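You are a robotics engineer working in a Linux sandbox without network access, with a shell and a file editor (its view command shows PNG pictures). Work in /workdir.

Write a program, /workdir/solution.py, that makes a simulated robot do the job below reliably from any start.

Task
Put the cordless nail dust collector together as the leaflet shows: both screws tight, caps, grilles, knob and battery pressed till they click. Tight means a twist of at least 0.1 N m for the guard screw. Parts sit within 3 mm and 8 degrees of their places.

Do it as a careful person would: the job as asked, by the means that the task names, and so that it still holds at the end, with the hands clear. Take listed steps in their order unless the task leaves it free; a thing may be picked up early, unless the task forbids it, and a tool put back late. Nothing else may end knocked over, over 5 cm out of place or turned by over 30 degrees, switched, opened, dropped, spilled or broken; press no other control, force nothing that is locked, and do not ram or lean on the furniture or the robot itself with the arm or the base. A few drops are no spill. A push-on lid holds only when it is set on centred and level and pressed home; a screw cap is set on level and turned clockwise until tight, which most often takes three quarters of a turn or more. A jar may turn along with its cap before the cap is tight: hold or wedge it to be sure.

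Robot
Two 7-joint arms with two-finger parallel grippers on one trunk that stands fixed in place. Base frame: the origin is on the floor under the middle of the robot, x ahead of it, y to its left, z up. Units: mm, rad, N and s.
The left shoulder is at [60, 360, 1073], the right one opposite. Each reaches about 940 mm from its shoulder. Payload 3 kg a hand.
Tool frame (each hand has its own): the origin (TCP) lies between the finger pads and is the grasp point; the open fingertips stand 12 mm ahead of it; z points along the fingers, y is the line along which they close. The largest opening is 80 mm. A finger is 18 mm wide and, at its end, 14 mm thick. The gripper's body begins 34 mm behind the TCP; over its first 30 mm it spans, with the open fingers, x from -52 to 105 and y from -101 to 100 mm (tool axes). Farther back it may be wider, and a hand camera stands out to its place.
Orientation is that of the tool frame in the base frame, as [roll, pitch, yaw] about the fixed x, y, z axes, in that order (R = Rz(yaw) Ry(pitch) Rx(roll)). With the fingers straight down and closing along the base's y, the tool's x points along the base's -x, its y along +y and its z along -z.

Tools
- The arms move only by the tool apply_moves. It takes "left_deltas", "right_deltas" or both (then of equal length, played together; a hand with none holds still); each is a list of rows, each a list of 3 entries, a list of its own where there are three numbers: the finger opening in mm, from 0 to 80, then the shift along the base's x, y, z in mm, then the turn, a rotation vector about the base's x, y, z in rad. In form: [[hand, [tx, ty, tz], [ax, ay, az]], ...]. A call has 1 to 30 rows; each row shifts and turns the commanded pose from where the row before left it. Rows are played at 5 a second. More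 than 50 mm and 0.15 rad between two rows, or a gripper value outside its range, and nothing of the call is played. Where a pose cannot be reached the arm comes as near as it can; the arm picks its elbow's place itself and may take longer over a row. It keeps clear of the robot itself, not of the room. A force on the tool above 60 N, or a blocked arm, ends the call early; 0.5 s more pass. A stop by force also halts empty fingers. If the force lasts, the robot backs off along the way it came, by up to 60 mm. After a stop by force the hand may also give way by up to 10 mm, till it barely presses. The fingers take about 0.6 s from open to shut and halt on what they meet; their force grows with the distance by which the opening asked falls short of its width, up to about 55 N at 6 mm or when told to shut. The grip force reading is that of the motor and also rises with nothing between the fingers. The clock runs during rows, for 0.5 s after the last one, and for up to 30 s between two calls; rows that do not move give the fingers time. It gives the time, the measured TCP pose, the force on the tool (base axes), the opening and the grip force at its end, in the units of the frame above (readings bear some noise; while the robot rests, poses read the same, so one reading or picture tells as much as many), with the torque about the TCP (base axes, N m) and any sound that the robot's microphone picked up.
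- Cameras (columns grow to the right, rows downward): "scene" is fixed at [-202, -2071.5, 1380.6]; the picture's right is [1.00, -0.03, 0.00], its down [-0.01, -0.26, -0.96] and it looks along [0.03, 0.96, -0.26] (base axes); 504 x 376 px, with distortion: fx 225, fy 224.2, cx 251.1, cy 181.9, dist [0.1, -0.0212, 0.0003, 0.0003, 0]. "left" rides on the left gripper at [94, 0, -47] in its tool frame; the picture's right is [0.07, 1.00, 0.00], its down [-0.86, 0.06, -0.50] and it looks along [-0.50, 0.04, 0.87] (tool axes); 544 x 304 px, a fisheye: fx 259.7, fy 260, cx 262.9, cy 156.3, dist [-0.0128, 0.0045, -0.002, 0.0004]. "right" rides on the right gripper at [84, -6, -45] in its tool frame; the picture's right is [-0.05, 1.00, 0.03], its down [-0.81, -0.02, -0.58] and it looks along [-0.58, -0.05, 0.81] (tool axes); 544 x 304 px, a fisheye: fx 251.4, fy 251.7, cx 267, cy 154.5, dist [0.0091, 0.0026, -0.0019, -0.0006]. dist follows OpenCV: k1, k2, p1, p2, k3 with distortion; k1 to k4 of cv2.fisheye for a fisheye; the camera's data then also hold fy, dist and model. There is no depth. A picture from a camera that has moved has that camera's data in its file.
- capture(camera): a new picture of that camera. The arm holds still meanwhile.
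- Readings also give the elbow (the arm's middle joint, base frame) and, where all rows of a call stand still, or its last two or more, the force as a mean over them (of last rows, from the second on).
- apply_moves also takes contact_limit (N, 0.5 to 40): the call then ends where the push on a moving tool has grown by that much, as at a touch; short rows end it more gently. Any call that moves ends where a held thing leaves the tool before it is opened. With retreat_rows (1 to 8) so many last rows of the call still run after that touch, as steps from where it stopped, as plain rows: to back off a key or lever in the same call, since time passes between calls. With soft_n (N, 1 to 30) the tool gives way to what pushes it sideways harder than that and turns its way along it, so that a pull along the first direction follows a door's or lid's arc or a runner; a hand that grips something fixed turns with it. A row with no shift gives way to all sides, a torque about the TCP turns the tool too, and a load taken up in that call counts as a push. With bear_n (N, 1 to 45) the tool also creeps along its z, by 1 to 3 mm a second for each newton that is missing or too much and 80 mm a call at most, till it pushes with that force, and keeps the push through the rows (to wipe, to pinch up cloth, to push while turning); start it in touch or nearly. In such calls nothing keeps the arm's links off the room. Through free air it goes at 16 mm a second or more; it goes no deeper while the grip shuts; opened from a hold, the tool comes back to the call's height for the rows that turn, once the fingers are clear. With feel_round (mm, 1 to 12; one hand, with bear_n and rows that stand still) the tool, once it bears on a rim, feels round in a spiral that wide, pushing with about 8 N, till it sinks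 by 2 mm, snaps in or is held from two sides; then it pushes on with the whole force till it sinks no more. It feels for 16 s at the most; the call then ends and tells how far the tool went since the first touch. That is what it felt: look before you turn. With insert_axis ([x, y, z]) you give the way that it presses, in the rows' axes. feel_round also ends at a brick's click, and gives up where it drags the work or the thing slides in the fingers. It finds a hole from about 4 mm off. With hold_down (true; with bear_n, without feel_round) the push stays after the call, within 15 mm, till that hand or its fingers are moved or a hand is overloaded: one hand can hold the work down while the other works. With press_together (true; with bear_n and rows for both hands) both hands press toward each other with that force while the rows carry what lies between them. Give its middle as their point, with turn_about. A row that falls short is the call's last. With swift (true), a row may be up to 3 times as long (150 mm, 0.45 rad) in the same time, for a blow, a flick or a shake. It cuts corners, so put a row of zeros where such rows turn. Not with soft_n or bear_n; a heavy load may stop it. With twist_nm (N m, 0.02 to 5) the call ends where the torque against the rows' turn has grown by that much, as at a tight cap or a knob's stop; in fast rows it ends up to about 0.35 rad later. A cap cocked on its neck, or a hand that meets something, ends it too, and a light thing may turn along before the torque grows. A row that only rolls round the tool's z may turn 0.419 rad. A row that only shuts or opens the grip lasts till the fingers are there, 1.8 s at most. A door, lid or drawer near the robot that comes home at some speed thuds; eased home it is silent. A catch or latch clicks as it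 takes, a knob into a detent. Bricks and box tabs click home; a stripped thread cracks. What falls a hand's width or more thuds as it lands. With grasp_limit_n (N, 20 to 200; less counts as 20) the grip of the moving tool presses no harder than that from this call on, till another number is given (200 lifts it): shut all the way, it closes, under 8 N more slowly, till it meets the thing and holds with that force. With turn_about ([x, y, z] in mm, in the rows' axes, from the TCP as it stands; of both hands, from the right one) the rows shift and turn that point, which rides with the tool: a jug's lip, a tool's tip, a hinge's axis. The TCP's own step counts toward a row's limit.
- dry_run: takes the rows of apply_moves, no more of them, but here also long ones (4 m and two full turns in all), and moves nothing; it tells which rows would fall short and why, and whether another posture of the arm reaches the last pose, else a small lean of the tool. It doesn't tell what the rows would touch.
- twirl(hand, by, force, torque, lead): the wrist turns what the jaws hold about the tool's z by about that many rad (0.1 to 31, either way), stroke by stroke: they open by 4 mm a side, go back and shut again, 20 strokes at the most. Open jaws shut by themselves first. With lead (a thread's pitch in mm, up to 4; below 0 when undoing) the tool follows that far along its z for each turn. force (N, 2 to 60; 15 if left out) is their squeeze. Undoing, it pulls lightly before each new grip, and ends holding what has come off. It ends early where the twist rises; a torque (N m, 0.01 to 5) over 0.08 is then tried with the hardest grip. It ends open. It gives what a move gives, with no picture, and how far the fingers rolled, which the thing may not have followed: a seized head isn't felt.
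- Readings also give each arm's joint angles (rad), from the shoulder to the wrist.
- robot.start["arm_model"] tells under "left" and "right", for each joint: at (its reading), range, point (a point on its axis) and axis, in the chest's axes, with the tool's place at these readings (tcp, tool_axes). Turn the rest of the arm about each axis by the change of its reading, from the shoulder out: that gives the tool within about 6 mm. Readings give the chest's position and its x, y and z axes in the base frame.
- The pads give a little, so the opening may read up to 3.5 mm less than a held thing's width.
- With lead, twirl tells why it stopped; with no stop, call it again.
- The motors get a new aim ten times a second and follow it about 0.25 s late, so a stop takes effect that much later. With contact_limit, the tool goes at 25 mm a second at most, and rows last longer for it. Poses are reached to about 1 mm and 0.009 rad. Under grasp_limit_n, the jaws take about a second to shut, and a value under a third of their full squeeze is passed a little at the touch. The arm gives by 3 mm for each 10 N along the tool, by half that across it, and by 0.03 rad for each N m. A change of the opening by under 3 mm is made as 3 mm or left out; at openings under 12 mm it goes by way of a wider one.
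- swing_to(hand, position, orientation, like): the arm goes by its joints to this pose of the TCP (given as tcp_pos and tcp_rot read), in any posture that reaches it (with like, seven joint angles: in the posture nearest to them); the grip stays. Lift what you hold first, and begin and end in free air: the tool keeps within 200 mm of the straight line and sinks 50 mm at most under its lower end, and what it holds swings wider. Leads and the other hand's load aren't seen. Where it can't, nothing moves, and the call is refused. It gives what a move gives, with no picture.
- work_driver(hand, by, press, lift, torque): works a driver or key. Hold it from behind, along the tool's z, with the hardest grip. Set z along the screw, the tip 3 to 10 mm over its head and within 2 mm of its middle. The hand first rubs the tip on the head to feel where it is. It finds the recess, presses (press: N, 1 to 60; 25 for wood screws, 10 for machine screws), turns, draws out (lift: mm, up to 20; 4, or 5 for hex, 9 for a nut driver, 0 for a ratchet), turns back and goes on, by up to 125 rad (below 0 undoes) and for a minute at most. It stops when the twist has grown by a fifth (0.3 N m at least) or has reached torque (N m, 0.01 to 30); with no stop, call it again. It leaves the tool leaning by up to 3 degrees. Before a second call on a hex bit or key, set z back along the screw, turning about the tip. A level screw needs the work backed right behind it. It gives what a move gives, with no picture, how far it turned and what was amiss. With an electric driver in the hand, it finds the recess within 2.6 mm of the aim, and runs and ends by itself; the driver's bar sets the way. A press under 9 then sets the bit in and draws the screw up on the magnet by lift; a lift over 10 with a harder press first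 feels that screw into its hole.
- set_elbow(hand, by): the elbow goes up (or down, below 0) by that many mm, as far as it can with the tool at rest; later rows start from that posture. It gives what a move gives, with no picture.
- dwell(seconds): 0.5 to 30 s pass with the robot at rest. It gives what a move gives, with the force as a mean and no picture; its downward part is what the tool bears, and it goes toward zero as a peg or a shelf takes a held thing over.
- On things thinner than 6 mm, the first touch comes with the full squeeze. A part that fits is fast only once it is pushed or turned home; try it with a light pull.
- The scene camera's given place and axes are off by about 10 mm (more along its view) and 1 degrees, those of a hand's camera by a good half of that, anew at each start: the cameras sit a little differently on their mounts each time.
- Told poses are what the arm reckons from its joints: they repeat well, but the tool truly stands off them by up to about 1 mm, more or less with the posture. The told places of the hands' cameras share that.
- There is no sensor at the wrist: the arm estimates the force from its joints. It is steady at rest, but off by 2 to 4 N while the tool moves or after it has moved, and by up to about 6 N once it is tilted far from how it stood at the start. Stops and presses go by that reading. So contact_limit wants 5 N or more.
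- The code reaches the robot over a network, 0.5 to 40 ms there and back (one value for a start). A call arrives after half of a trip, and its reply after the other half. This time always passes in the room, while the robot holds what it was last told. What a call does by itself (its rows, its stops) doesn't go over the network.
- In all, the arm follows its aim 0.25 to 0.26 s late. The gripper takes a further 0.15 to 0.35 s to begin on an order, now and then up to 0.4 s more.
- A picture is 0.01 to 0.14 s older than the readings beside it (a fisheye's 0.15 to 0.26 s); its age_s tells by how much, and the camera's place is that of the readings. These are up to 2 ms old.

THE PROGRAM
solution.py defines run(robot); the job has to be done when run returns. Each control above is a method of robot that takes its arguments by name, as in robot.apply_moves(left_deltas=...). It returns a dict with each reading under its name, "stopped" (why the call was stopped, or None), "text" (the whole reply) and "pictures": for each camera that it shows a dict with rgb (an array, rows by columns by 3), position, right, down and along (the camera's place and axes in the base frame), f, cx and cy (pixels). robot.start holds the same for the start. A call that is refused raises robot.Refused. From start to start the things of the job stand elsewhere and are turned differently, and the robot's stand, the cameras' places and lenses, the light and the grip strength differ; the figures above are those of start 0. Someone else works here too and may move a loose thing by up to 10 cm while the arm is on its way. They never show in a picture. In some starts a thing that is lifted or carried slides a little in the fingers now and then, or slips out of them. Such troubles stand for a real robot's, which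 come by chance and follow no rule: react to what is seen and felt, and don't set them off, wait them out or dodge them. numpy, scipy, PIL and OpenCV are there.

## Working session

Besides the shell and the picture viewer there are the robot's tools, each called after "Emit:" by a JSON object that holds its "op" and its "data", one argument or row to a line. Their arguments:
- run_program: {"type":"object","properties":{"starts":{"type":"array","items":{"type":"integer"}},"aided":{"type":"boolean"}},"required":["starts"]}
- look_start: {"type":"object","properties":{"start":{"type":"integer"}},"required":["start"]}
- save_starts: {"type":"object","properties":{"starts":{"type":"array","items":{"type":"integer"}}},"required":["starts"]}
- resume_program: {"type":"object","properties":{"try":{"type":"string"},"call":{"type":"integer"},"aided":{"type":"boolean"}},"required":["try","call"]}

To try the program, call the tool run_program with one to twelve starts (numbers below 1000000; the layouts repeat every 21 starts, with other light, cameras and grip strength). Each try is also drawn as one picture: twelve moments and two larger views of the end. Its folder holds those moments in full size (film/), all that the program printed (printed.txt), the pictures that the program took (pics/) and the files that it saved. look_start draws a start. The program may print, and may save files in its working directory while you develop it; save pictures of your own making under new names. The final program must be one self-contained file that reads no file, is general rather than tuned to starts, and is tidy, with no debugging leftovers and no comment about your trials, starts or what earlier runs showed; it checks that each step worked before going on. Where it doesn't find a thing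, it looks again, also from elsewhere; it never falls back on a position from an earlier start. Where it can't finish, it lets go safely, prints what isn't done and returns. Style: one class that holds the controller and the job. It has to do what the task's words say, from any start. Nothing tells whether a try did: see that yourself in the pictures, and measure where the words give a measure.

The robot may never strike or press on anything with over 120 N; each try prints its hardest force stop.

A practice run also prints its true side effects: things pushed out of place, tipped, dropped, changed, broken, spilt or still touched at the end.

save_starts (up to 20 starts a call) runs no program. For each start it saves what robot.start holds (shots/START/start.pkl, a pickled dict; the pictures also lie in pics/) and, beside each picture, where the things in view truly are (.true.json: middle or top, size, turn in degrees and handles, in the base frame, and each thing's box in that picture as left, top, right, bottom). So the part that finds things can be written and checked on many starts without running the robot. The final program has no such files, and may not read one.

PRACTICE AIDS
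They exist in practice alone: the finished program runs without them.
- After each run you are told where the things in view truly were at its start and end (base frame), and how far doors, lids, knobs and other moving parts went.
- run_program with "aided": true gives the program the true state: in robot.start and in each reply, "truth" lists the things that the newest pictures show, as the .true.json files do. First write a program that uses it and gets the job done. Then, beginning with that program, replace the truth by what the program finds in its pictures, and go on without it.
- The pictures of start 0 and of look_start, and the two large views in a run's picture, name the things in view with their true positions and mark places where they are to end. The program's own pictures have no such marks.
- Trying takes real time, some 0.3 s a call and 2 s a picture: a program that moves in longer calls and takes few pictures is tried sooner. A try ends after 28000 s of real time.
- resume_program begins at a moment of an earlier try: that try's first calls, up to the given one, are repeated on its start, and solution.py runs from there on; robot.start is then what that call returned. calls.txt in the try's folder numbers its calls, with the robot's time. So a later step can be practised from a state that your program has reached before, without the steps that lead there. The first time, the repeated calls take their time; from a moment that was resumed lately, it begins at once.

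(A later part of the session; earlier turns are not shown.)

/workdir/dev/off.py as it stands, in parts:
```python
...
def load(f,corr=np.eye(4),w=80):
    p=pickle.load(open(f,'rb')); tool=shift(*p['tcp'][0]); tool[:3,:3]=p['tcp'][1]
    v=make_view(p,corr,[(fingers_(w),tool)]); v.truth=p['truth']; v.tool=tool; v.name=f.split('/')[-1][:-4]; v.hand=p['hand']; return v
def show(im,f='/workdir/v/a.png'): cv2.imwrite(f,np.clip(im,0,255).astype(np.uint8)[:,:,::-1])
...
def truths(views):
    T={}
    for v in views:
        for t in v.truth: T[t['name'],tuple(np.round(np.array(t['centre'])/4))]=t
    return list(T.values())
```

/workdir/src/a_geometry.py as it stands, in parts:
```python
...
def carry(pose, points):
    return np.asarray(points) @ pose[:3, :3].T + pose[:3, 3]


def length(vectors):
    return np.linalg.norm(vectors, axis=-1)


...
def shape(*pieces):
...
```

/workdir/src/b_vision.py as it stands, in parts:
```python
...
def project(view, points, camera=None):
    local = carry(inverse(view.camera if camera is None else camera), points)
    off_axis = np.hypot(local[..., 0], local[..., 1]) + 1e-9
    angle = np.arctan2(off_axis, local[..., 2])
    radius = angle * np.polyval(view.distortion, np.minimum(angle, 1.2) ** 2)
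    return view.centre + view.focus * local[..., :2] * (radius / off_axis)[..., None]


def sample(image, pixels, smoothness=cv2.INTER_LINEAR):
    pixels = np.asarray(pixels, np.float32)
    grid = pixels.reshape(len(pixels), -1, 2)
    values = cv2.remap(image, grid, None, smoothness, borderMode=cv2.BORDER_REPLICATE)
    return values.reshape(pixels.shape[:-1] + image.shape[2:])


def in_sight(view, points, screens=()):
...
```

```bash
cd /workdir && cat src/a_geometry.py src/b_vision.py
```

```text
"""Puts the cordless nail dust collector together.

Lengths are in mm, forces in N, and angles in degrees unless a name says otherwise.
A pose is a 4 x 4 matrix in the robot's base frame.
"""
import itertools
from types import SimpleNamespace as Record

import cv2
import numpy as np
from scipy.optimize import least_squares
from scipy.spatial.transform import Rotation

X, Y, Z = np.eye(3)


# ---------------------------------------------------------------- poses

def shift(*xyz):
    pose = np.eye(4)
    pose[:3, 3] = xyz
    return pose


def twist(vector):
    """A pose from a shift and a rotation vector."""
    pose = shift(*vector[:3])
    pose[:3, :3] = cv2.Rodrigues(np.radians(np.asarray(vector[3:6], float)))[0]
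    return pose


def turn(axis, angle):
    return twist(np.r_[0, 0, 0, axis * angle])


def rotation_of(pose):
    return Rotation.from_matrix(pose[:3, :3]).as_rotvec(degrees=True)


def inverse(pose):
    return np.linalg.inv(pose)


def carry(pose, points):
    return np.asarray(points) @ pose[:3, :3].T + pose[:3, 3]


def length(vectors):
    return np.linalg.norm(vectors, axis=-1)


def unit(vectors):
    return vectors / (length(vectors)[..., None] + 1e-9)


def dot(a, b):
    return (a * b).sum(-1)


def angle_between(a, b):
    return np.degrees(np.arccos(np.clip(dot(unit(a), unit(b)), -1, 1)))


def lattice(*axes):
    return np.array(list(itertools.product(*axes)), float)


def spread(half, step):
    """Values from -half to half, zero among them."""
    return np.arange(-int(half / step), int(half / step) + 1) * step


# ---------------------------------------------------------------- shapes
# A shape is a list of convex pieces. Each piece holds samples of its edges:
# place, direction, the normals of the two faces that meet there, and the edge's rounding.

SLABS = unit(np.array([(np.cos(a), np.sin(a), 0) for a in np.arange(6) * np.pi / 6]
                      + [(0, 0, 1), (1, 0, 1), (-1, 0, 1), (0, 1, 1), (0, -1, 1)]))


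def piece(edges, solid=True):
    edges = np.array(edges, float)
    place, first, second, rounding = edges[:, :3], edges[:, 6:9], edges[:, 9:12], edges[:, 12:]
    hull = np.vstack([place + rounding * n for n in (first, second, unit(first + second))])
    reach = hull @ SLABS.T
    return Record(edges=edges, solid=solid, hull=np.unique(hull.round(2), axis=0),
                  low=reach.min(0) + .5, high=reach.max(0) - .5)


def along(low, high):
    count = int(np.clip(np.sqrt(high - low) * 1.7, 3, 28))
    return low + (high - low) * (np.arange(count) + .5) / count


def box(x, y, half_x, half_y, bottom, top, rounding=0.):
    """A block; without height it is the outline of an opening in a top face."""
    ends = np.array([[x - half_x, y - half_y, bottom], [x + half_x, y + half_y, top]]) + [[rounding], [-rounding]]
    axes, edges = np.eye(3), []
    for run, a, b in ((0, 1, 2), (1, 0, 2), (2, 0, 1)):
        for i, j in itertools.product((0, 1), (0, 1)):
            if top > bottom or (run < 2 and j):
                second = axes[b] * (2 * j - 1)
                first = axes[a] * (2 * i - 1) if top > bottom else second
                corner = axes[a] * ends[i, a] + axes[b] * ends[j, b]
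                edges += [np.r_[corner + axes[run] * s, axes[run], first, second, rounding] for s in along(*ends[:, run])]
    return piece(edges, top > bottom)


def rim(x, y, z, radius, facing, rounding=0., wall=True):
    count = 4 * int(2 + 1.2 * np.sqrt(radius))
    spokes = [turn(Z, 360 * i / count)[:3, 0] for i in range(count)]
    return [np.r_[(x, y, z - facing * rounding) + spoke * (radius - rounding), np.cross(Z, spoke),
                  spoke if wall else Z * facing, Z * facing, rounding] for spoke in spokes]


def cylinder(x, y, radius, bottom, top, rounding=0.):
    flanks = [np.r_[x, y, z, Z * side, np.zeros(6), radius]
              for side in (1, -1) for z in along(bottom + rounding, top - rounding)]
    return piece(rim(x, y, bottom, radius, -1, rounding) + rim(x, y, top, radius, 1, rounding) + flanks)


def hole(x, y, z, radius, facing=1):
    return piece(rim(x, y, z, radius, facing, wall=False), solid=False)


def shape(*pieces):
    solids = [p for p in pieces if p.solid]
    hull = np.vstack([p.hull for p in solids])
    middle = (hull.min(0) + hull.max(0)) / 2
    return Record(edges=np.vstack([p.edges for p in pieces]), solids=solids, hull=hull, middle=middle,
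                  radius=length(hull - middle).max(),
                  low=np.array([p.low for p in solids]), high=np.array([p.high for p in solids]))


def hidden(form, pose, eye, points):
    """Which of the points lie behind the shape, seen from the eye."""
    back = inverse(pose)
    start = carry(back, eye) @ SLABS.T
    run = (carry(back, points) @ SLABS.T - start)[:, None] + 1e-9
    near, far = (form.low - start) / run, (form.high - start) / run
    enter, leave = np.minimum(near, far).max(-1), np.maximum(near, far).min(-1)
    return ((enter < leave) & (enter < 1) & (leave > 0)).any(-1)


BOTH = (1, -1)
SHAPES = {
    'housing': shape(box(0, 0, 88, 125, -42, 0), box(5, 0, 37, 78, 0, 0), box(69, -40, 10.55, 30.55, 0, 0),
                     *[hole(5, 94 * s, 0, 3.25) for s in BOTH], *[hole(-66, 55 * s, 0, 4.5) for s in BOTH],
                     *[cylinder(5 + 30 * s, -94 * s, 3, 0, 7) for s in BOTH], cylinder(69, 70, 3, 0, 11)),
    'board': shape(box(-5, 0, 165, 440, -54, -42), box(-45, -205, 12, 40, -42, -26), box(-110, 310, 14, 75, -42, -31),
                   *[hole(-45, -205 + 22 * s, -26, 3.5) for s in BOTH],
                   *[hole(-110, 310 + 55 * s, -31, 4.7) for s in BOTH]),
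    'fan': shape(cylinder(0, 0, 33, 0, 8), cylinder(0, 0, 9, 8, 18), hole(0, 0, 18, 3.3)),
    'cap': shape(cylinder(0, 0, 8.5, 0, 10, 1), hole(0, 0, 0, 3.2, -1)),
    'guard': shape(box(0, 0, 43, 106, 0, 4), box(0, 0, 18, 4, 4, 24, 1),
                   *[box(0, 41 * s, 38.5, 28.5, 4, 10) for s in BOTH],
                   *[hole(x * s, -94 * s, 4, 3.4) for s in BOTH for x in (0, 30)]),
    'screw': shape(cylinder(0, 0, 2, 0, 3), cylinder(0, 0, 3, 3, 11), cylinder(0, 0, 5.5, 11, 15, .5), hole(0, 0, 15, 3.5)),
    'filter': shape(box(0, 0, 35, 25, 0, 20)),
    'grille': shape(box(0, 0, 38, 28, 0, 11), *[box(x, 0, 2.75, 21.5, 11, 11) for x in spread(28, 9.2)]),
    'battery': shape(box(0, 0, 10, 30, 0, 46)),
    'knob': shape(cylinder(0, 0, 13, 0, 16, 1), hole(0, 0, 0, 3.2, -1)),
    'rest': shape(box(0, 0, 17, 85, 11, 33, 6), *[cylinder(0, 55 * s, 4, 0, 11) for s in BOTH]),
    'driver': shape(cylinder(0, 0, 3, 0, 100), cylinder(0, 0, 13, 100, 122, 4), cylinder(0, 0, 15, 122, 182),
                    cylinder(0, 0, 16, 182, 204, 6)),
}


# ---------------------------------------------------------------- pictures

def make_view(picture, correction, screens):
    """A picture with its lens, its camera's pose, and the shapes that stand before the camera."""
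    image = np.asarray(picture['rgb'], np.float32)
    told = shift(*picture['position'])
    told[:3, :3] = Rotation.from_matrix(np.array([picture[k] for k in ('right', 'down', 'along')]).T).as_matrix()
    smooth = cv2.GaussianBlur(16 * np.sqrt(image + 8), (0, 0), .6)
    across, down = (cv2.Scharr(smooth, -1, *order) / 32 for order in ((1, 0), (0, 1)))
    xx, yy, xy = dot(across, across), dot(down, down), dot(across, down)
    grain = np.dstack([xx - yy, 2 * xy, xx + yy]) / (xx + yy + 16)[..., None]
    return Record(image=image, grain=grain, told=told, camera=told @ correction, screens=screens,
                  focus=np.array([picture['f'], picture['fy']]), centre=np.array([picture['cx'], picture['cy']]),
                  distortion=np.r_[picture['dist'][::-1], 1])


def project(view, points, camera=None):
    local = carry(inverse(view.camera if camera is None else camera), points)
    off_axis = np.hypot(local[..., 0], local[..., 1]) + 1e-9
    angle = np.arctan2(off_axis, local[..., 2])
    radius = angle * np.polyval(view.distortion, np.minimum(angle, 1.2) ** 2)
    return view.centre + view.focus * local[..., :2] * (radius / off_axis)[..., None]


def sample(image, pixels, smoothness=cv2.INTER_LINEAR):
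    pixels = np.asarray(pixels, np.float32)
    grid = pixels.reshape(len(pixels), -1, 2)
    values = cv2.remap(image, grid, None, smoothness, borderMode=cv2.BORDER_REPLICATE)
    return values.reshape(pixels.shape[:-1] + image.shape[2:])


def in_sight(view, points, screens=()):
    pixels = project(view, points)
    size = np.array(view.image.shape[1::-1])
    seen = (pixels > 3).all(-1) & (pixels < size - 4).all(-1) & (length(pixels - view.centre) < .48 * size[0])
    for form, pose in (*view.screens, *screens):
        seen[seen] = ~hidden(form, pose, view.camera[:3, 3], points[seen])
    return seen


def outline(view, form, pose, screens=()):
    """The shape's visible edge samples: places in its own frame, and their normals in the picture."""
    edges = form.edges
    place, run, first, second, rounding = edges[:, :3], edges[:, 3:6], edges[:, 6:9], edges[:, 9:12], edges[:, 12]
    to_eye = carry(inverse(pose), view.camera[:3, 3]) - place
    square = to_eye - run * dot(to_eye, run)[:, None]
    facing = np.sort([dot(unit(to_eye), first), dot(unit(to_eye), second)], axis=0)
    flank, crease = length(first) == 0, facing[0] > 0
    side = unit(np.cross(run, to_eye))
    side[dot(side, first + second) < 0] *= -1
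    grazing = unit(side + unit(square) * (rounding / (length(square) + 1e-9))[:, None])
    place = place + rounding[:, None] * np.where(crease[:, None], unit(first + second), grazing)
    seen = np.where(flank, length(square) > rounding + .1 * length(to_eye), facing[1] > .08)
    seen &= ~(crease & (rounding > 2))
    seen[seen] = in_sight(view, carry(pose, place[seen]), screens)
    place, run = place[seen], run[seen]
    heading = unit(project(view, carry(pose, place + .1 * run)) - project(view, carry(pose, place)))
    return place, heading[:, ::-1] * (-1, 1)


def nearest_edges(view, pixels, normals, reach):
    """For each sample, how far along its normal the picture has an edge, and how clear that edge is."""
    steps = spread(reach + 1, .5)
    line = pixels[:, None] + normals[:, None] * steps[:, None]
    sideways = normals[:, None, ::-1] * (-.7, .7)
    profile = sum(sample(view.image, line + k * sideways, cv2.INTER_CUBIC) for k in (-1, 0, 1)) / 3
    slope = length(profile[:, 2:] - profile[:, :-2])
    before, here, after, steps = slope[:, :-2], slope[:, 1:-1], slope[:, 2:], steps[2:-2]
    merit = np.sqrt(here) * (here >= before) * (here >= after) * np.exp(-.7 * (steps / reach) ** 2)
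    best = np.arange(len(pixels)), merit.argmax(1)
    offset = steps[best[1]] + .25 * (before - after)[best] / ((before - 2 * here + after)[best] - 1e-6)
    contrast = here[best] * 8 / np.sqrt(np.abs(profile.mean((1, 2))) + 8)
    found = merit[best] > 0
    return offset * found, np.clip((contrast - 2.5) / 8, 0, 1) * found


def match_edges(views, form, pose, reach, screens=()):
    matches = []
    for view in views:
        place, normals = outline(view, form, pose, screens)
        if len(place):
            pixels = project(view, carry(pose, place))
            offset, weight = nearest_edges(view, pixels, normals, reach)
            matches.append(Record(view=view, place=place, normals=normals, offset=offset, weight=weight,
                                  pixels=pixels + normals * offset[:, None]))
    return matches


def misfit(match, pose, camera=None):
    return dot(project(match.view, carry(pose, match.place), camera) - match.pixels, match.normals) * match.weight


def agreement(view, pixels, normals):
    """From -1 to 1: how well the picture's edges at the pixels run as the normals ask."""
    doubled = np.stack([normals[:, 0] ** 2 - normals[:, 1] ** 2, 2 * normals[:, 0] * normals[:, 1]], -1)
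    return dot(sample(view.grain, pixels)[..., :2], doubled)


def refine(views, form, pose, freedom, reaches=(4, 2.5, 1.5), screens=(), axes=np.eye(4), expected=None):
    """Fits the shape's edges to the pictures.

    freedom says how far the pose is likely to stand off the expected one, along and about the axes.
    The result holds the pose, the share of its edges that the pictures bear out, and the evidence for it.
    """
    expected = pose if expected is None else expected
    pivot = axes.copy()
    pivot[:3, 3] = carry(expected, form.middle)
    rest = inverse(pivot) @ expected
    begun = inverse(pivot) @ pose @ inverse(rest)
    change = np.r_[begun[:3, 3], rotation_of(begun)]
    for reach in reaches:
        matches = match_edges(views, form, pose, reach, screens)

        def errors(values):
            moved = pivot @ twist(values) @ rest
            return np.concatenate([np.zeros(0)] + [misfit(m, moved) for m in matches])

        for _ in range(3):
            error = errors(change)
            slopes = np.stack([(errors(change + step) - error) / .01 for step in np.eye(6) * .01], 1)
            trust = 1 / (.35 + (2.5 * error / reach) ** 2)
            prior = 1 / np.square(freedom, dtype=float)
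            change = change - np.linalg.solve(slopes.T * trust @ slopes + np.diag(prior),
                                              slopes.T * trust @ error + prior * change)
        pose = pivot @ twist(change) @ rest
    support = np.concatenate([np.zeros(0)] + [
        np.exp(-m.offset ** 2 / 1.5) * np.sqrt(m.weight) * (agreement(m.view, m.pixels, m.normals) > .25)
        for m in match_edges(views, form, pose, 2, screens)])
    return Record(pose=pose, share=support.sum() / (len(support) + 3), evidence=(support - .3).sum())


def sweep(views, form, poses, shifts, keep, screens=()):
    """Tries every pose at every shift and gives the few that suit the pictures' edges best."""
    ranking = []
    for pose in poses:
        merit = np.zeros(len(shifts))
        for view in views:
            place, normals = outline(view, form, pose, screens)
            if len(place):
                points = carry(pose, place)
                pixels = project(view, points)
                slopes = np.stack([project(view, points + axis) - pixels for axis in np.eye(3)])
                merit += (agreement(view, pixels + np.tensordot(shifts, slopes, 1), normals) - .2).sum(1)
        ranking.append((merit.max(), shift(*shifts[merit.argmax()]) @ pose))
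    return [pose for _, pose in sorted(ranking, key=lambda entry: -entry[0])[:keep]]


def calibrate(views, pose, correction):
    """Finds the housing's pose and the error of the camera's told pose from several pictures of one hand."""
    values, form = np.zeros(10), SHAPES['housing']
    start_pose, start_correction = pose, correction

    def unpack(v):
        return start_pose @ twist(np.r_[v[6:9], 0, 0, v[9]]), start_correction @ twist(v[:6])

    for reach in (None, 3, 1.5, 1.5):
        if reach:
            matches = match_edges(views, form, pose, reach)
        else:
            matches = []
            for view in views:
                guess = sweep([view], form, [pose @ turn(Z, a) for a in spread(2, 1)],
                              lattice(spread(24, 1.5), spread(24, 1.5), spread(18, 6)), 1)[0]
                alone = refine([view], form, guess, (20, 20, 20, 3, 3, 3), (6, 4, 2.5, 1.5))
                matches += match_edges([view], form, alone.pose, 1.5) if alone.share > .4 else []

        def errors(v):
            housing, fix = unpack(v)
            return np.concatenate([misfit(m, housing, m.view.told @ fix) for m in matches] + [v * .01])

        values = least_squares(errors, values, loss='cauchy' if reach else 'soft_l1', f_scale=(reach or 4) / 4).x
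        pose, correction = unpack(values)
        for view in views:
            view.camera = view.told @ correction
    return pose, correction
```

```bash
cd /workdir && cat dev/off.py dev/t4.py dev/collect1.py dev/base.py
```

```text
"""offline helpers"""
import glob,pickle,time,sys
exec(''.join(open(f).read() for f in sorted(glob.glob('/workdir/src/*.py'))))
np.set_printoptions(precision=2,suppress=True,linewidth=170)
def fingers_(w): return shape(*[box(0,s*(w/2+7),11,9,-12,14.5) for s in BOTH],*[box(0,s*(w/2+14),14,17,-60,-8) for s in BOTH])
def load(f,corr=np.eye(4),w=80):
    p=pickle.load(open(f,'rb')); tool=shift(*p['tcp'][0]); tool[:3,:3]=p['tcp'][1]
    v=make_view(p,corr,[(fingers_(w),tool)]); v.truth=p['truth']; v.tool=tool; v.name=f.split('/')[-1][:-4]; v.hand=p['hand']; return v
def show(im,f='/workdir/v/a.png'): cv2.imwrite(f,np.clip(im,0,255).astype(np.uint8)[:,:,::-1])
def tile(ims,cols):
    h=max(i.shape[0] for i in ims); w=max(i.shape[1] for i in ims); M=np.zeros((h*((len(ims)+cols-1)//cols),w*cols,3),np.uint8)
    for k,i in enumerate(ims): M[k//cols*h:k//cols*h+i.shape[0],k%cols*w:k%cols*w+i.shape[1]]=i
    return M
def overlay(v,form,pose,size=260,half=None,text='',screens=(),dots=True):
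    u=project(v,carry(pose,form.hull)); c=(u.min(0)+u.max(0))/2; half=half or min(272,(u.max(0)-u.min(0)).max()/2*1.25+4); k=size/2/half
    A=np.array([[-k,0,size/2+k*c[0]],[0,-k,size/2+k*c[1]]]); im=cv2.warpAffine((255*(v.image/255)**.75).astype(np.uint8),A,(size,size),flags=cv2.INTER_CUBIC)
    if dots:
      for m in match_edges([v],form,pose,2,screens):
        for a,o,w in zip(project(v,carry(pose,m.place)),m.offset,m.weight): cv2.circle(im,tuple(np.round((A@np.r_[a,1])*8).astype(int).tolist()),8,(0,255,0) if abs(o)<.8 and w>.1 else (255,0,0),-1,cv2.LINE_AA,3)
    cv2.putText(im,text,(2,12),0,.42,(255,255,0),1); return im
NAMES={'fan':'fan wheel','cap':'hub cap','guard':'fan guard','screw':'guard screw','filter':'filter cartridge','grille':'filter grille','battery':'battery pack','knob':'speed knob','rest':'wrist rest','driver':'cross screwdriver','housing':'dust collector housing','board':'dust collector board','leaflet':'dust collector leaflet'}
def truths(views):
    T={}
    for v in views:
        for t in v.truth: T[t['name'],tuple(np.round(np.array(t['centre'])/4))]=t
    return list(T.values())
exec(open('/workdir/dev/off.py').read())
for d in sorted(glob.glob('runs/016_start*')):
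    t0=time.time(); V={f.split('/')[-1][:-4]:load(f) for f in glob.glob(d+'/*.pkl')}; form=SHAPES['housing']
    T=[t for t in truths(V.values()) if 'housing' in t['name']][0]
    poses=[shift(x,y,773)@turn(Z,a) for x in (690,770) for y in (-260,-180,-100,-20,60) for a in spread(14,2)]
    g=sweep([V['o_r']],form,poses,lattice(spread(40,3),spread(40,3),[0]),3)
    r=max([refine([V['o_r']],form,p,(20,20,20,.5,.5,5),(6,4,2.5,1.5)) for p in g],key=lambda r:r.evidence); t1=time.time()
    out={}; pose=r.pose
    for h in 'rl':
        vs=[V[k+'_'+h] for k in ('o','c0','c1','c2','c3')+(('s0','s1') if h=='r' else ('s2','s3'))]
        pose,corr=calibrate(vs,pose,np.eye(4)); out[h]=(pose,corr)
        print(d[14:],h,'%.2f'%r.share,pose[:3,3]-[*T['centre'][:2],T['foot_top_z'][0]+42],'%.2f'%(rotation_of(pose)[2]-T['yaw']-90),corr[:3,3],rotation_of(corr),np.array([refine([v],form,pose,[1e-3]*6,()).share for v in vs]),'%.1f %.1f'%(t1-t0,time.time()-t1))
    pickle.dump(out,open(d+'/cal.pk','wb'))
import numpy as np, cv2, time, pickle
from scipy.spatial.transform import Rotation as Rot
DOWN=np.diag([-1.,1.,-1.])
def rz(a): return Rot.from_rotvec([0,0,a]).as_matrix()
def ry(a): return Rot.from_rotvec([0,a,0]).as_matrix()
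def rx(a): return Rot.from_rotvec([a,0,0]).as_matrix()
D=np.radians
class B:
    def __init__(s,robot):
        s.r=robot; s.last=robot.start; s.cmd={}; s.w={}
        for h in('left','right'):
            s.sync(h); s.w[h]=80.
        s.n=0
    def pose(s,h):
        return np.array(s.last[h+'_tcp_pos'],float),Rot.from_euler('xyz',s.last[h+'_tcp_rot']).as_matrix()
    def sync(s,h): s.cmd[h]=s.pose(h)
    def rows(s,h,p,R=None,w=None,step=45,astep=.14):
        p0,R0=s.cmd[h]
        p=p0 if p is None else np.array(p,float); R=R0 if R is None else R
        rv=Rot.from_matrix(R@R0.T).as_rotvec()
        n=int(max(1,np.ceil(np.linalg.norm(p-p0)/step),np.ceil(np.linalg.norm(rv)/astep)))
        if w is not None: s.w[h]=w
        s.cmd[h]=(p,R)
        return [[float(s.w[h]),((p-p0)/n).tolist(),(rv/n).tolist()] for _ in range(n)]
    def go(s,h,p,R=None,w=None,step=45,astep=.14,still=0,**kw):
        rows=s.rows(h,p,R,w,step,astep)+[[float(s.w[h]),[0,0,0],[0,0,0]]]*still
        for i in range(0,len(rows),30):
            s.last=s.r.apply_moves(**{h+'_deltas':rows[i:i+30]},**kw)
            if s.last['stopped']:
                print('STOP',s.last['stopped']); s.sync(h); break
        return s.last
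    def pic(s,h,name=None):
        o=s.r.capture(camera=h)
        p=o['pictures'][h]
        p=dict(p); p['tcp']=s.pose(h); p['truth']=o.get('truth'); p['hand']=h
        pickle.dump(p,open((name or 'p%02d'%s.n)+'.pkl','wb')); s.n+=1
        return o
STD=('time_s','left_tcp','right_tcp','left_ft','right_ft','left_mom','right_mom','left_wid','right_wid','left_grip','right_grip','left_joint','right_joint','left_elbow','right_elbow','chest','left joints allow','right joints allow')
class X(B):
    def __init__(s,robot):
        B.__init__(s,robot); s.f=open('log.txt','w'); s.T=list(robot.start.get('truth') or [])
    def log(s,*a): print(*a,file=s.f,flush=True)
    def rep(s,h,tag):
        o=s.last
        s.log(tag,'t',o['time_s'],o[h+'_tcp_pos'],'F',o[h+'_ft_force'],'M',o[h+'_moment'][2],'w',o[h+'_width'],o[h+'_grip_force'],'|'.join(l for l in o['text'].split('\n') if not l.startswith(STD)))
    def go(s,h,p,R=None,w=None,step=45,astep=.14,still=0,tag=None,**kw):
        rows=s.rows(h,p,R,w,step,astep)+[[float(s.w[h]),[0,0,0],[0,0,0]]]*still
        for i in range(0,len(rows),30):
            s.last=s.r.apply_moves(**{h+'_deltas':rows[i:i+30]},**kw)
            if s.last['stopped'] or 'out of reach' in s.last['text'] or 'bear_n' in kw:
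                s.sync(h); tag=tag or 'STOP'; break
        if tag: s.rep(h,tag)
        return s.last
    def truth(s,n,near=None):
        L=[t for t in s.T if n in t['name']]
        return min(L,key=lambda t:np.linalg.norm(np.array(t['centre'][:2])-near[:2])) if near is not None else L[0]
    def snap(s,h,name,n=None):
        o=s.pic(h,name)
        if n: s.log('  truth',[(t['centre'],t['yaw'],t['tilt'],t['foot_top_z']) for t in o['truth'] if n in t['name']])
        return o['truth']
    def over(s,h,p,R,z=860,w=None):
        q=s.cmd[h][0]
        if q[2]<z-1: s.go(h,[q[0],q[1],z])
        s.go(h,[p[0],p[1],z],R,w=w)
    def pick(s,h,p,R,w,lim=200):
        p=np.array(p,float); s.over(h,p,R,w=w); s.go(h,p+[0,0,25]); s.go(h,p,contact_limit=8,tag='down')
        s.go(h,None,w=0,still=3,tag='grip',grasp_limit_n=lim); s.go(h,p+[0,0,40],step=15,tag='lift')
    def H(s):
        t=s.truth('housing'); c=np.array(t['centre']); c[2]=t['foot_top_z'][0]+42; R=rz(D(t['yaw']+90))
        return (lambda *p:c+R@np.array(p,float)),R
    def fine(s,h,p,R=None,tag=None):
        p=np.array(p,float); R=s.cmd[h][1] if R is None else R; e=[]
        s.go(h,p,R,still=1)
        for i in range(4):
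            s.sync(h); e.append(np.round(s.cmd[h][0]-p,1).tolist()+[round(float(np.degrees(Rot.from_matrix(R@s.cmd[h][1].T).magnitude())),2)])
            if np.linalg.norm(s.cmd[h][0]-p)<.3 or i==3: break
            s.go(h,p,R)
        s.cmd[h]=(p,R)
        s.log(' fine',e)
        if tag: s.rep(h,tag)
def run(robot):
    b=X(robot); H,RH=b.H(); Z=np.array([0,0,1.]); O=[0,0,0]; t0=time.time()
    S={'left':np.array([60,360,1073.]),'right':np.array([60,-360,1073.])}
    def clip(h,p,R):
        p=np.array(p,float)
        for i in range(100):
            d=p-207*R[:,2]-S[h]; a=d@R[:,2]
            if np.hypot(a,np.sqrt(d@d-a*a)-88)<700: break
            p[:2]-=3*d[:2]/np.linalg.norm(d[:2])
        return p
    def both(pl,Rl,pr,Rr):
        a=b.rows('left',clip('left',pl,Rl),Rl); c=b.rows('right',clip('right',pr,Rr),Rr); n=max(len(a),len(c))+1
        pad=lambda r:r+[[80,O,O]]*(n-len(r))
        b.last=robot.apply_moves(left_deltas=pad(a),right_deltas=pad(c))
        if b.last['stopped'] or 'reach' in b.last['text']: b.rep('left','both'); b.sync('left'); b.sync('right')
    def look(tgt,yaw,pitch,dist,roll=0):
        R=RH@rz(D(yaw))@rx(D(roll))@ry(D(pitch))@DOWN
        return H(*tgt)-R@(np.array([88,0,-44])+dist*np.array([-.56,0,.83])),R
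    both([560,190,1060],DOWN,[560,-190,1060],DOWN); b.pic('left','o_l'); b.pic('right','o_r')
    for k,(x,y,pit) in enumerate(((-110,-150,12),(25,-150,5),(25,-380,5),(-110,-380,12))):
        R=RH@ry(D(pit))@DOWN
        both(H(x,y+530,180),R,H(x,y,180),R); b.pic('left','s%d_l'%k); b.pic('right','s%d_r'%k)
    for k,a in enumerate(((25,-5,230,0),(-20,-25,210,0),(-95,-5,230,0),(-45,10,230,-15))):
        both(*look((-20,30,0),*a),[480,-450,1000],DOWN); b.pic('left','c%d_l'%k)
    both([480,400,1000],DOWN,[480,-450,1000],DOWN)
    for k,a in enumerate(((-60,0,220,0),(10,-25,200,0),(15,15,200,0),(100,0,220,0))):
        both([480,400,1000],DOWN,*look((0,0,0),*a)); b.pic('right','c%d_r'%k)
    b.log('real',time.time()-t0,'sim',b.last['time_s'])
    h='right'; p=H(-45,-205,-42+12.7+9); b.over(h,p,RH@rz(D(90))@DOWN,z=H(0,0,60)[2],w=32); b.go(h,p,contact_limit=6,tag='down')
    if not b.last['stopped']:
        b.go(h,None,w=0,still=2,tag='grip')
        for i in range(14):
            b.last=o=robot.apply_moves(right_deltas=[[0,[0,0,-2.],O]]); b.log(o['right_tcp_pos'][2],o['right_ft_force'][2])
            if o['right_tcp_pos'][2]<p[2]-3 or o['right_ft_force'][2]>48: break
    b.log('real',time.time()-t0,'sim',b.last['time_s'])
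import numpy as np, cv2, time, pickle
from scipy.spatial.transform import Rotation as Rot
DOWN=np.diag([-1.,1.,-1.])
def rz(a): return Rot.from_rotvec([0,0,a]).as_matrix()
def ry(a): return Rot.from_rotvec([0,a,0]).as_matrix()
def rx(a): return Rot.from_rotvec([a,0,0]).as_matrix()
D=np.radians
class B:
    def __init__(s,robot):
        s.r=robot; s.last=robot.start; s.cmd={}; s.w={}
        for h in('left','right'):
            s.sync(h); s.w[h]=80.
        s.n=0
    def pose(s,h):
        return np.array(s.last[h+'_tcp_pos'],float),Rot.from_euler('xyz',s.last[h+'_tcp_rot']).as_matrix()
    def sync(s,h): s.cmd[h]=s.pose(h)
    def rows(s,h,p,R=None,w=None,step=45,astep=.14):
        p0,R0=s.cmd[h]
        p=p0 if p is None else np.array(p,float); R=R0 if R is None else R
        rv=Rot.from_matrix(R@R0.T).as_rotvec()
        n=int(max(1,np.ceil(np.linalg.norm(p-p0)/step),np.ceil(np.linalg.norm(rv)/astep)))
        if w is not None: s.w[h]=w
        s.cmd[h]=(p,R)
        return [[float(s.w[h]),((p-p0)/n).tolist(),(rv/n).tolist()] for _ in range(n)]
    def go(s,h,p,R=None,w=None,step=45,astep=.14,still=0,**kw):
        rows=s.rows(h,p,R,w,step,astep)+[[float(s.w[h]),[0,0,0],[0,0,0]]]*still
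        for i in range(0,len(rows),30):
            s.last=s.r.apply_moves(**{h+'_deltas':rows[i:i+30]},**kw)
            if s.last['stopped']:
                print('STOP',s.last['stopped']); s.sync(h); break
        return s.last
    def pic(s,h,name=None):
        o=s.r.capture(camera=h)
        p=o['pictures'][h]
        p=dict(p); p['tcp']=s.pose(h); p['truth']=o.get('truth'); p['hand']=h
        pickle.dump(p,open((name or 'p%02d'%s.n)+'.pkl','wb')); s.n+=1
        return o
STD=('time_s','left_tcp','right_tcp','left_ft','right_ft','left_mom','right_mom','left_wid','right_wid','left_grip','right_grip','left_joint','right_joint','left_elbow','right_elbow','chest','left joints allow','right joints allow')
class X(B):
    def __init__(s,robot):
        B.__init__(s,robot); s.f=open('log.txt','w'); s.T=list(robot.start.get('truth') or [])
    def log(s,*a): print(*a,file=s.f,flush=True)
    def rep(s,h,tag):
        o=s.last
        s.log(tag,'t',o['time_s'],o[h+'_tcp_pos'],'F',o[h+'_ft_force'],'M',o[h+'_moment'][2],'w',o[h+'_width'],o[h+'_grip_force'],'|'.join(l for l in o['text'].split('\n') if not l.startswith(STD)))
    def go(s,h,p,R=None,w=None,step=45,astep=.14,still=0,tag=None,**kw):
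        rows=s.rows(h,p,R,w,step,astep)+[[float(s.w[h]),[0,0,0],[0,0,0]]]*still
        for i in range(0,len(rows),30):
            s.last=s.r.apply_moves(**{h+'_deltas':rows[i:i+30]},**kw)
            if 'heard' in s.last['text']: tag=tag or 'SOUND'
            if s.last['stopped'] or 'out of reach' in s.last['text'] or 'bear_n' in kw:
                s.sync(h); tag=tag or 'STOP'; break
        if tag: s.rep(h,tag)
        return s.last
    def truth(s,n,near=None):
        L=[t for t in s.T if n in t['name']]
        return min(L,key=lambda t:np.linalg.norm(np.array(t['centre'][:2])-near[:2])) if near is not None else L[0]
    def snap(s,h,name,n=None):
        o=s.pic(h,name)
        if n: s.log('  truth',[(t['centre'],t['yaw'],t['tilt'],t['foot_top_z']) for t in o['truth'] if n in t['name']])
        return o['truth']
    def over(s,h,p,R,z=860,w=None):
        q=s.cmd[h][0]
        if q[2]<z-1: s.go(h,[q[0],q[1],z])
        s.go(h,[p[0],p[1],z],R,w=w)
    def pick(s,h,p,R,w,lim=200):
        p=np.array(p,float); s.over(h,p,R,w=w); s.go(h,p+[0,0,25]); s.go(h,p,contact_limit=8,tag='down')
        s.go(h,None,w=0,still=3,tag='grip',grasp_limit_n=lim); s.go(h,p+[0,0,40],step=15,tag='lift')
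    def H(s):
        t=s.truth('housing'); c=np.array(t['centre']); c[2]=t['foot_top_z'][0]+42; R=rz(D(t['yaw']+90))
        return (lambda *p:c+R@np.array(p,float)),R
    def fine(s,h,p,R=None,tag=None):
        p=np.array(p,float); R=s.cmd[h][1] if R is None else R; e=[]
        s.go(h,p,R,still=1)
        for i in range(4):
            s.sync(h); e.append(np.round(s.cmd[h][0]-p,1).tolist()+[round(float(np.degrees(Rot.from_matrix(R@s.cmd[h][1].T).magnitude())),2)])
            if np.linalg.norm(s.cmd[h][0]-p)<.3 or i==3: break
            s.go(h,p,R)
        s.cmd[h]=(p,R)
        s.log(' fine',e)
        if tag: s.rep(h,tag)
```

View /workdir/start0/pics/000_right.png

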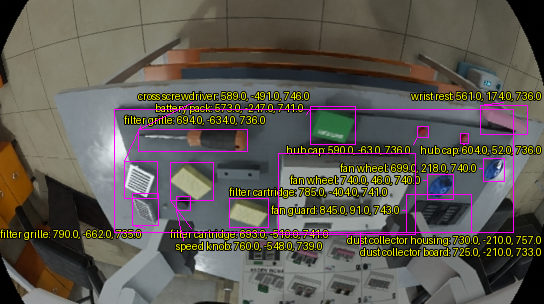

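```bash
cd /workdir && cat dev/lst2.py dev/pk.py dev/lg.sh; ls runs runs/016_start0 shots shots/0 shots/0/pics; python dev/lst2.py | head -60 | cut -c1-400
```

```text
import json,sys,pickle,numpy as np
from collections import defaultdict
R=defaultdict(list)
for s in range(21):
    T={}
    for c in ['left','right','scene']:
        for t in json.load(open(f'shots/{s}/pics/000_{c}.true.json'))['things']:
            T[(t['name'],tuple(t['centre']))]=t
    H=[t for t in T.values() if 'housing' in t['name']][0]
    for k in sorted(T):
        t=T[k]
        c=t['centre']
        R[t['name']].append('%d:(%d,%d,%d|%d%s)'%(s,c[0],c[1],c[2]-(H['foot_top_z'][0] if t is not H else 0),t['yaw'],('t%d'%t['tilt'] if t['tilt'] else '')))
        R['size '+t['name']].append(str([int(x) for x in t['size']]))
for k,v in R.items():
    if 'board' in k: continue
    print(k,' '.join(v) if not k.startswith('size') else set(v))
import sys,cv2,numpy as np,pickle
# pk.py scale cols x0 x1 y0 y1 files...  (pictures are shown turned by 180 deg)
sc,cols=float(sys.argv[1]),int(sys.argv[2]); x0,x1,y0,y1=map(int,sys.argv[3:7])
ims=[]
for f in sys.argv[7:]:
    im=pickle.load(open(f,'rb'))['rgb'][:,:,::-1] if f.endswith('pkl') else cv2.imread(f)
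    im=np.ascontiguousarray(im[y0:y1,x0:x1][::-1,::-1])
    im=cv2.resize(im,None,fx=sc,fy=sc,interpolation=cv2.INTER_CUBIC)
    cv2.putText(im,f.split('/')[-1][:-4],(3,14),0,.5,(0,255,255),1)
    ims.append(im)
h=max(i.shape[0] for i in ims);w=max(i.shape[1] for i in ims)
rows=(len(ims)+cols-1)//cols
M=np.zeros((h*rows,w*cols,3),np.uint8)
for k,i in enumerate(ims):
    M[k//cols*h:k//cols*h+i.shape[0],k%cols*w:k%cols*w+i.shape[1]]=i
cv2.imwrite('/workdir/v/a.png',M)
sed 's/left_mean force[^|]*|right_mean force[^|]*//; s/stopped in row .* hand): the force on the tool changed.*/STOPF/; s/stopped in row \(.\) (right hand): the torque.*/STOPT\1/; s/; the commanded pose.*//; s/\.0\b//g; s/stops so far[^|]*//' $1
runs:
003_start2
004_start2
006_start3
007_start3
007_start9
008_start18
009_start18
010_start18
011_start18
012_start18
013_start18
014_start18
015_start18
016_start0
016_start1
016_start10
016_start18
016_start2
016_start3
016_start4
016_start5
016_start6
016_start7
016_start8
016_start9
017_start18
018_start18
019_start18
020_start18
021_start18
022_start18
023_start0
023_start9

runs/016_start0:
c0_l.pkl
c0_r.pkl
c1_l.pkl
c1_r.pkl
c2_l.pkl
c2_r.pkl
c3_l.pkl
c3_r.pkl
cal.pk
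calls.txt
film
film.png
log.txt
o_l.pkl
o_r.pkl
pics
printed.txt
s0_l.pkl
s0_r.pkl
s1_l.pkl
s1_r.pkl
s2_l.pkl
s2_r.pkl
s3_l.pkl
s3_r.pkl
solution.py

shots:
0
1
10
1000
11
12
13
14
15
16
17
18
19
2
20
21
23
3
37
4
41
44
5
500002
6
7
8
9
999999

shots/0:
pics
start.pkl

shots/0/pics:
000_left.json
000_left.png
000_left.true.json
000_right.json
000_right.png
000_right.true.json
000_scene.json
000_scene.png
000_scene.true.json
battery pack 0:(573,-247,10|74t90) 1:(841,-163,10|-99t90) 2:(709,-409,23|40) 3:(588,-261,10|166t90) 4:(726,-435,10|-102t90) 5:(772,-341,10|138t90) 6:(786,-565,10|164t90) 7:(584,-210,10|-180t90) 8:(784,-357,10|-84t90) 9:(586,-262,10|177t90) 10:(691,-383,10|0t90) 11:(610,-151,10|100t90) 12:(714,-394,10|-14t90) 13:(872,-108,10|101t90) 14:(612,-65,10|63t90) 15:(817,-297,23|104) 16:(791,-390,10|-80t90)
size battery pack {'[60, 20, 46]'}
cross screwdriver 0:(589,-491,15|-94) 2:(598,-403,15|-96) 3:(611,-434,16|-90) 5:(651,-381,16|-85) 6:(587,-417,16|-91) 7:(602,-369,15|-90) 8:(616,-359,15|-89) 9:(597,-449,16|-91) 10:(633,-382,15|-88) 11:(601,-382,15|-96) 12:(625,-405,15|-90) 13:(604,-412,15|-93) 14:(674,-370,15|-86) 15:(678,-328,16|-85) 16:(611,-305,16|-92) 17:(590,-423,15|-96) 18:(579,-336,16|-94) 19:(578,-351,15|-96) 20:(642,-349
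size cross screwdriver {'[204, 34, 31]'}
dust collector housing 0:(730,-210,757|-94) 1:(717,-41,765|-89) 2:(747,-127,759|-96) 3:(731,-144,764|-90) 4:(733,-132,766|-92) 5:(745,-82,767|-85) 6:(714,-130,767|-91) 7:(723,-80,756|-90) 8:(729,-67,759|-89) 9:(719,-161,758|-91) 10:(744,-89,762|-88) 11:(749,-105,768|-96) 12:(744,-114,758|-90) 13:(740,-129,761|-93) 14:(771,-71,759|-86) 15:(770,-28,749|-85) 16:(743,-20,763|-92) 17:(740,-147,756|-96)
size dust collector housing {'[250, 176, 53]'}
fan guard 0:(845,91,12|-101) 1:(860,271,12|-123) 2:(912,234,12|89) 3:(829,135,12|89) 4:(859,193,12|-69) 5:(858,258,12|-177) 6:(797,142,12|85) 7:(829,283,12|128) 8:(826,236,12|95) 9:(807,122,12|-90) 10:(864,234,12|-2) 11:(918,192,12|143) 12:(897,218,12|104) 13:(837,154,12|84) 14:(856,222,12|94) 15:(825,268,12|-79) 16:(855,283,12|97) 17:(867,241,12|106) 18:(839,240,12|74) 19:(901,279,12|-62) 20:(846
size fan guard {'[212, 86, 24]'}
fan wheel 0:(699,218,9|81) 0:(740,46,9|20) 1:(556,253,9|111) 1:(683,238,9|-47) 2:(593,6,9|-178) 2:(752,214,9|-79) 3:(708,255,9|-27) 3:(731,170,9|7) 4:(577,27,9|-9) 4:(659,290,9|146) 5:(678,312,9|-41) 5:(721,169,9|-64) 6:(561,3,9|-66) 6:(717,307,9|20) 7:(688,317,9|-173) 7:(707,224,9|7) 8:(682,198,9|34) 8:(723,353,9|-59) 9:(691,91,9|136) 9:(703,270,9|74) 10:(567,305,9|55) 10:(589,34,9|-23) 11:(628,3
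size fan wheel {'[66, 66, 18]'}
filter cartridge 0:(693,-510,10|131) 0:(785,-404,10|-28) 1:(757,-220,10|-153) 1:(855,-329,10|-129) 2:(790,-474,9|145) 2:(805,-314,9|156) 3:(670,-454,10|-174) 3:(816,-457,10|-66) 4:(821,-425,10|81) 4:(841,-332,10|27) 5:(851,-279,10|-143) 5:(884,-379,10|-143) 6:(787,-422,10|-79) 6:(808,-310,10|-176) 7:(812,-385,10|-34) 7:(838,-253,10|-109) 8:(780,-247,10|6) 8:(910,-347,6|8t18) 9:(733,-447,10|-17) 9:
size filter cartridge {'[50, 70, 20]'}
filter grille 0:(694,-634,5|-125) 0:(790,-662,4|-99t20) 1:(700,-453,6|2) 1:(824,-488,4|-156t13) 2:(662,-511,5|46) 2:(835,-567,5|40) 3:(808,-337,6|-125) 3:(888,-542,6|-93) 4:(647,-557,6|18) 4:(839,-522,6|163) 5:(775,-459,6|-37) 5:(902,-491,6|89) 6:(698,-564,6|49) 6:(817,-501,6|-96) 7:(692,-457,5|-8) 7:(813,-481,5|-85) 8:(730,-501,5|-170) 8:(873,-478,5|-146) 9:(714,-605,5|126t14) 9:(820,-599,6|34) 1
size filter grille {'[56, 76, 11]'}
guard screw 0:(776,-599,4|-29t74) 1:(525,-63,-8|-62t74) 1:(602,-141,5|-53t74) 2:(648,-272,4|-160t74) 2:(870,-424,4|-136t74) 3:(584,-81,5|-7t74) 4:(674,-416,5|-62t74) 4:(676,-453,5|-76t74) 6:(743,-513,4|-2t74) 7:(588,-90,4|50t74) 8:(672,-345,4|-158t74) 8:(702,-377,4|-43t74) 9:(683,-453,4|-56t74) 10:(599,-121,4|-99t74) 11:(599,-45,4|128t74) 11:(764,-312,4|156t74) 12:(597,-236,4|-169t74) 12:(697,-582
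size guard screw {'[11, 11, 15]'}
hub cap 0:(590,-63,5|50) 0:(604,52,5|11) 1:(692,327,5|121) 1:(846,79,5|-95) 2:(564,-121,-7|-45) 2:(847,227,5|-51) 3:(582,73,5|-62) 3:(635,-303,5|-128) 4:(575,-86,5|-113) 4:(728,240,5|120) 5:(550,219,5|-138) 5:(781,90,5|175) 6:(577,-184,5|-154) 7:(599,-27,5|-106) 7:(702,88,5|120) 8:(660,274,5|22) 8:(791,86,5|-168) 9:(592,37,5|137) 9:(646,43,5|74) 10:(617,124,5|72) 10:(767,87,5|-16) 11:(748,46,5|-79
size hub cap {'[17, 17, 10]'}
speed knob 0:(760,-548,8|26) 1:(668,-312,8|-41) 2:(570,-257,8|-154) 3:(583,-50,8|-144) 4:(882,-39,8|137) 5:(614,-189,8|161) 6:(720,-316,8|159) 7:(641,-392,8|106) 9:(596,-138,8|-24) 10:(740,-288,8|114) 11:(590,-241,8|142) 12:(594,-103,8|-89) 13:(587,-148,8|-9) 14:(727,-338,8|-173) 15:(744,-327,8|144) 16:(674,-327,8|-32) 17:(641,-391,8|117) 18:(650,-343,8|99) 19:(699,-309,8|151) 20:(876,-121,8|-24)
size speed knob {'[26, 26, 16]'}
wrist rest 0:(561,174,5|-99t90) 1:(607,134,17|-14) 2:(683,131,18|-172t2) 3:(623,182,19|125) 4:(583,198,17|80) 5:(609,205,19|128) 6:(563,181,17|94) 7:(549,248,11|101t37) 8:(611,241,18|91) 9:(569,173,16|71t33) 10:(691,294,17|52t1) 11:(617,195,15|75t33) 12:(632,195,18|90) 13:(649,179,18|-25) 14:(637,229,18|94) 15:(593,45,17|97) 16:(625,377,15|-91t21) 17:(689,117,18|-145t2) 18:(632,262,19|86) 19:(583,
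size wrist rest {'[170, 34, 33]'}
```

```bash
cd /workdir && cat >> dev/off.py <<'E'
def scene(n):
    d='/workdir/runs/016_start%d'%n; cal=pickle.load(open(d+'/cal.pk','rb'))
    V={f.split('/')[-1][:-4]:load(f,cal[f[-5]][1]) for f in sorted(glob.glob(d+'/*.pkl'))}
    return V,cal['r'][0],truths(V.values())
STARTS=[0,1,2,3,4,5,6,7,8,9,10,18]
E
cat > dev/t5.py <<'E'
exec(open('/workdir/dev/off.py').read())
ims=[]
for n in map(int,sys.argv[1:]):
    V,H,T=scene(n)
    g=np.stack(np.meshgrid(np.arange(220,-240,-1.),np.arange(540,-540,-1.),[-36.],indexing='ij'),-1)[:,:,0]
    P=carry(H,g); acc=np.zeros(P.shape); best=np.zeros(P.shape[:2])
    for v in V.values():
        if v.name[0]!='s': continue
        seen=cv2.resize(in_sight(v,P[::4,::4].reshape(-1,3),[(SHAPES['housing'],H)]).reshape(P[::4,::4].shape[:2]).astype(np.float32),P.shape[1::-1])>.99
        d=v.camera[:3,3]-P; w=seen*d[...,2]/length(d)**3
        m=w>best; acc[m]=sample(v.image,project(v,P))[m]; best[m]=w[m]
    ims.append(acc)
show(np.vstack(ims))
E
python dev/t5.py 0 1 2
```

```text
(no output)
```

View /workdir/v/a.png

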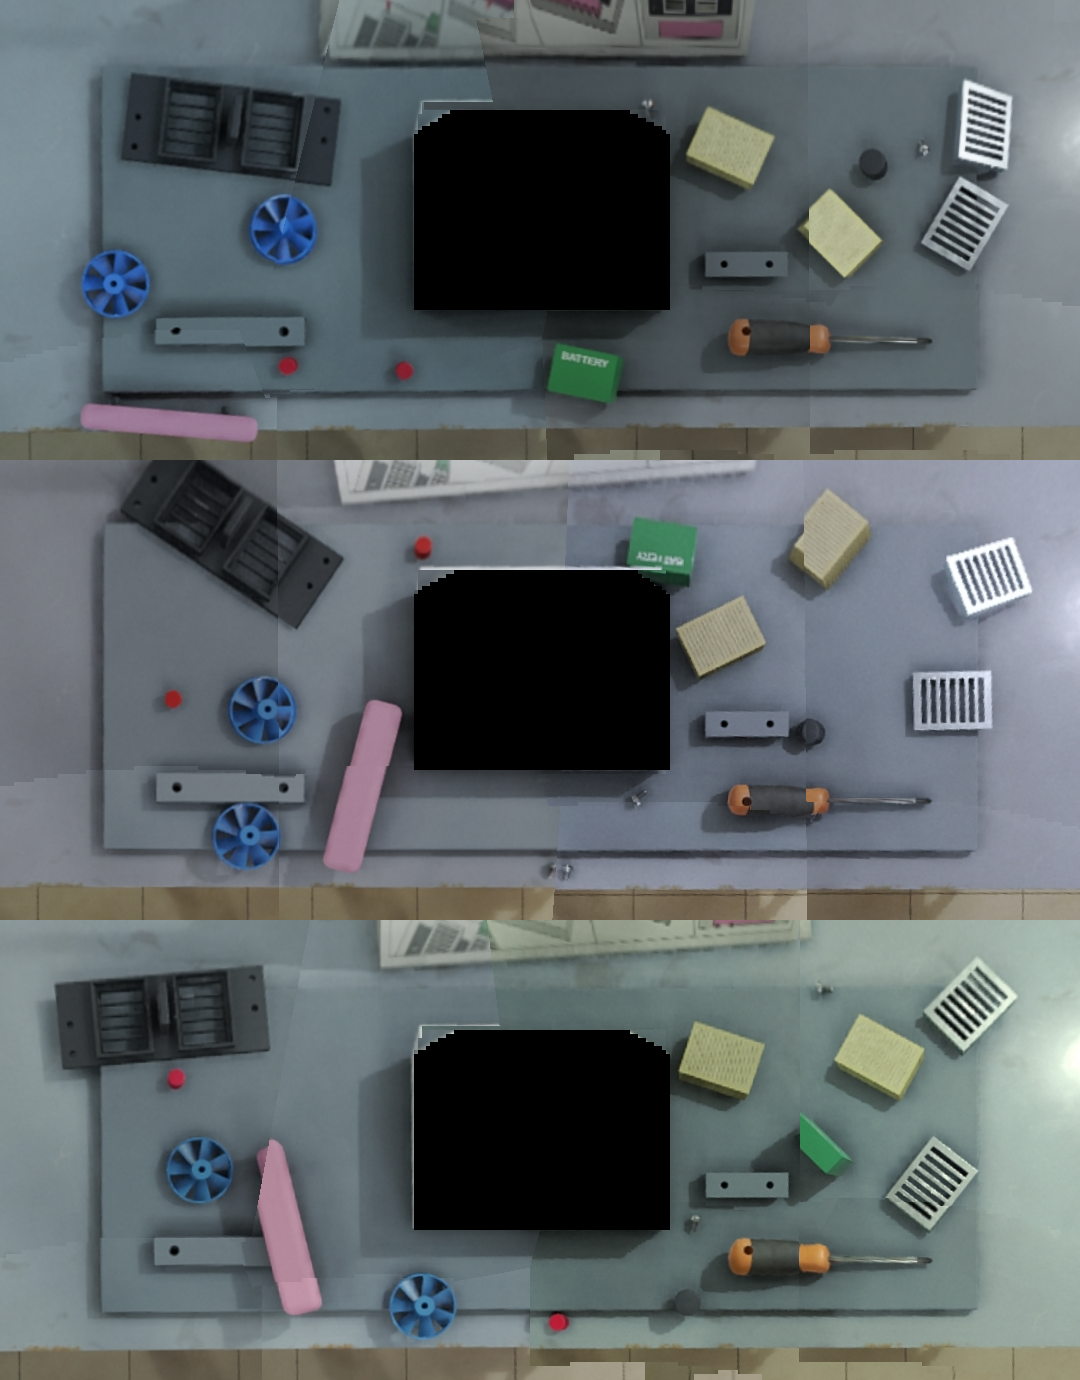

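```bash
cd /workdir && sed -i 's/^show(np.vstack(ims))/show(np.vstack(ims) if len(ims)<4 else tile([cv2.resize(i,None,fx=.6,fy=.6,interpolation=cv2.INTER_AREA).astype(np.uint8) for i in ims],2))/' dev/t5.py && python dev/t5.py 3 4 5 6 7 8 9 10
```

```text
(no output)
```

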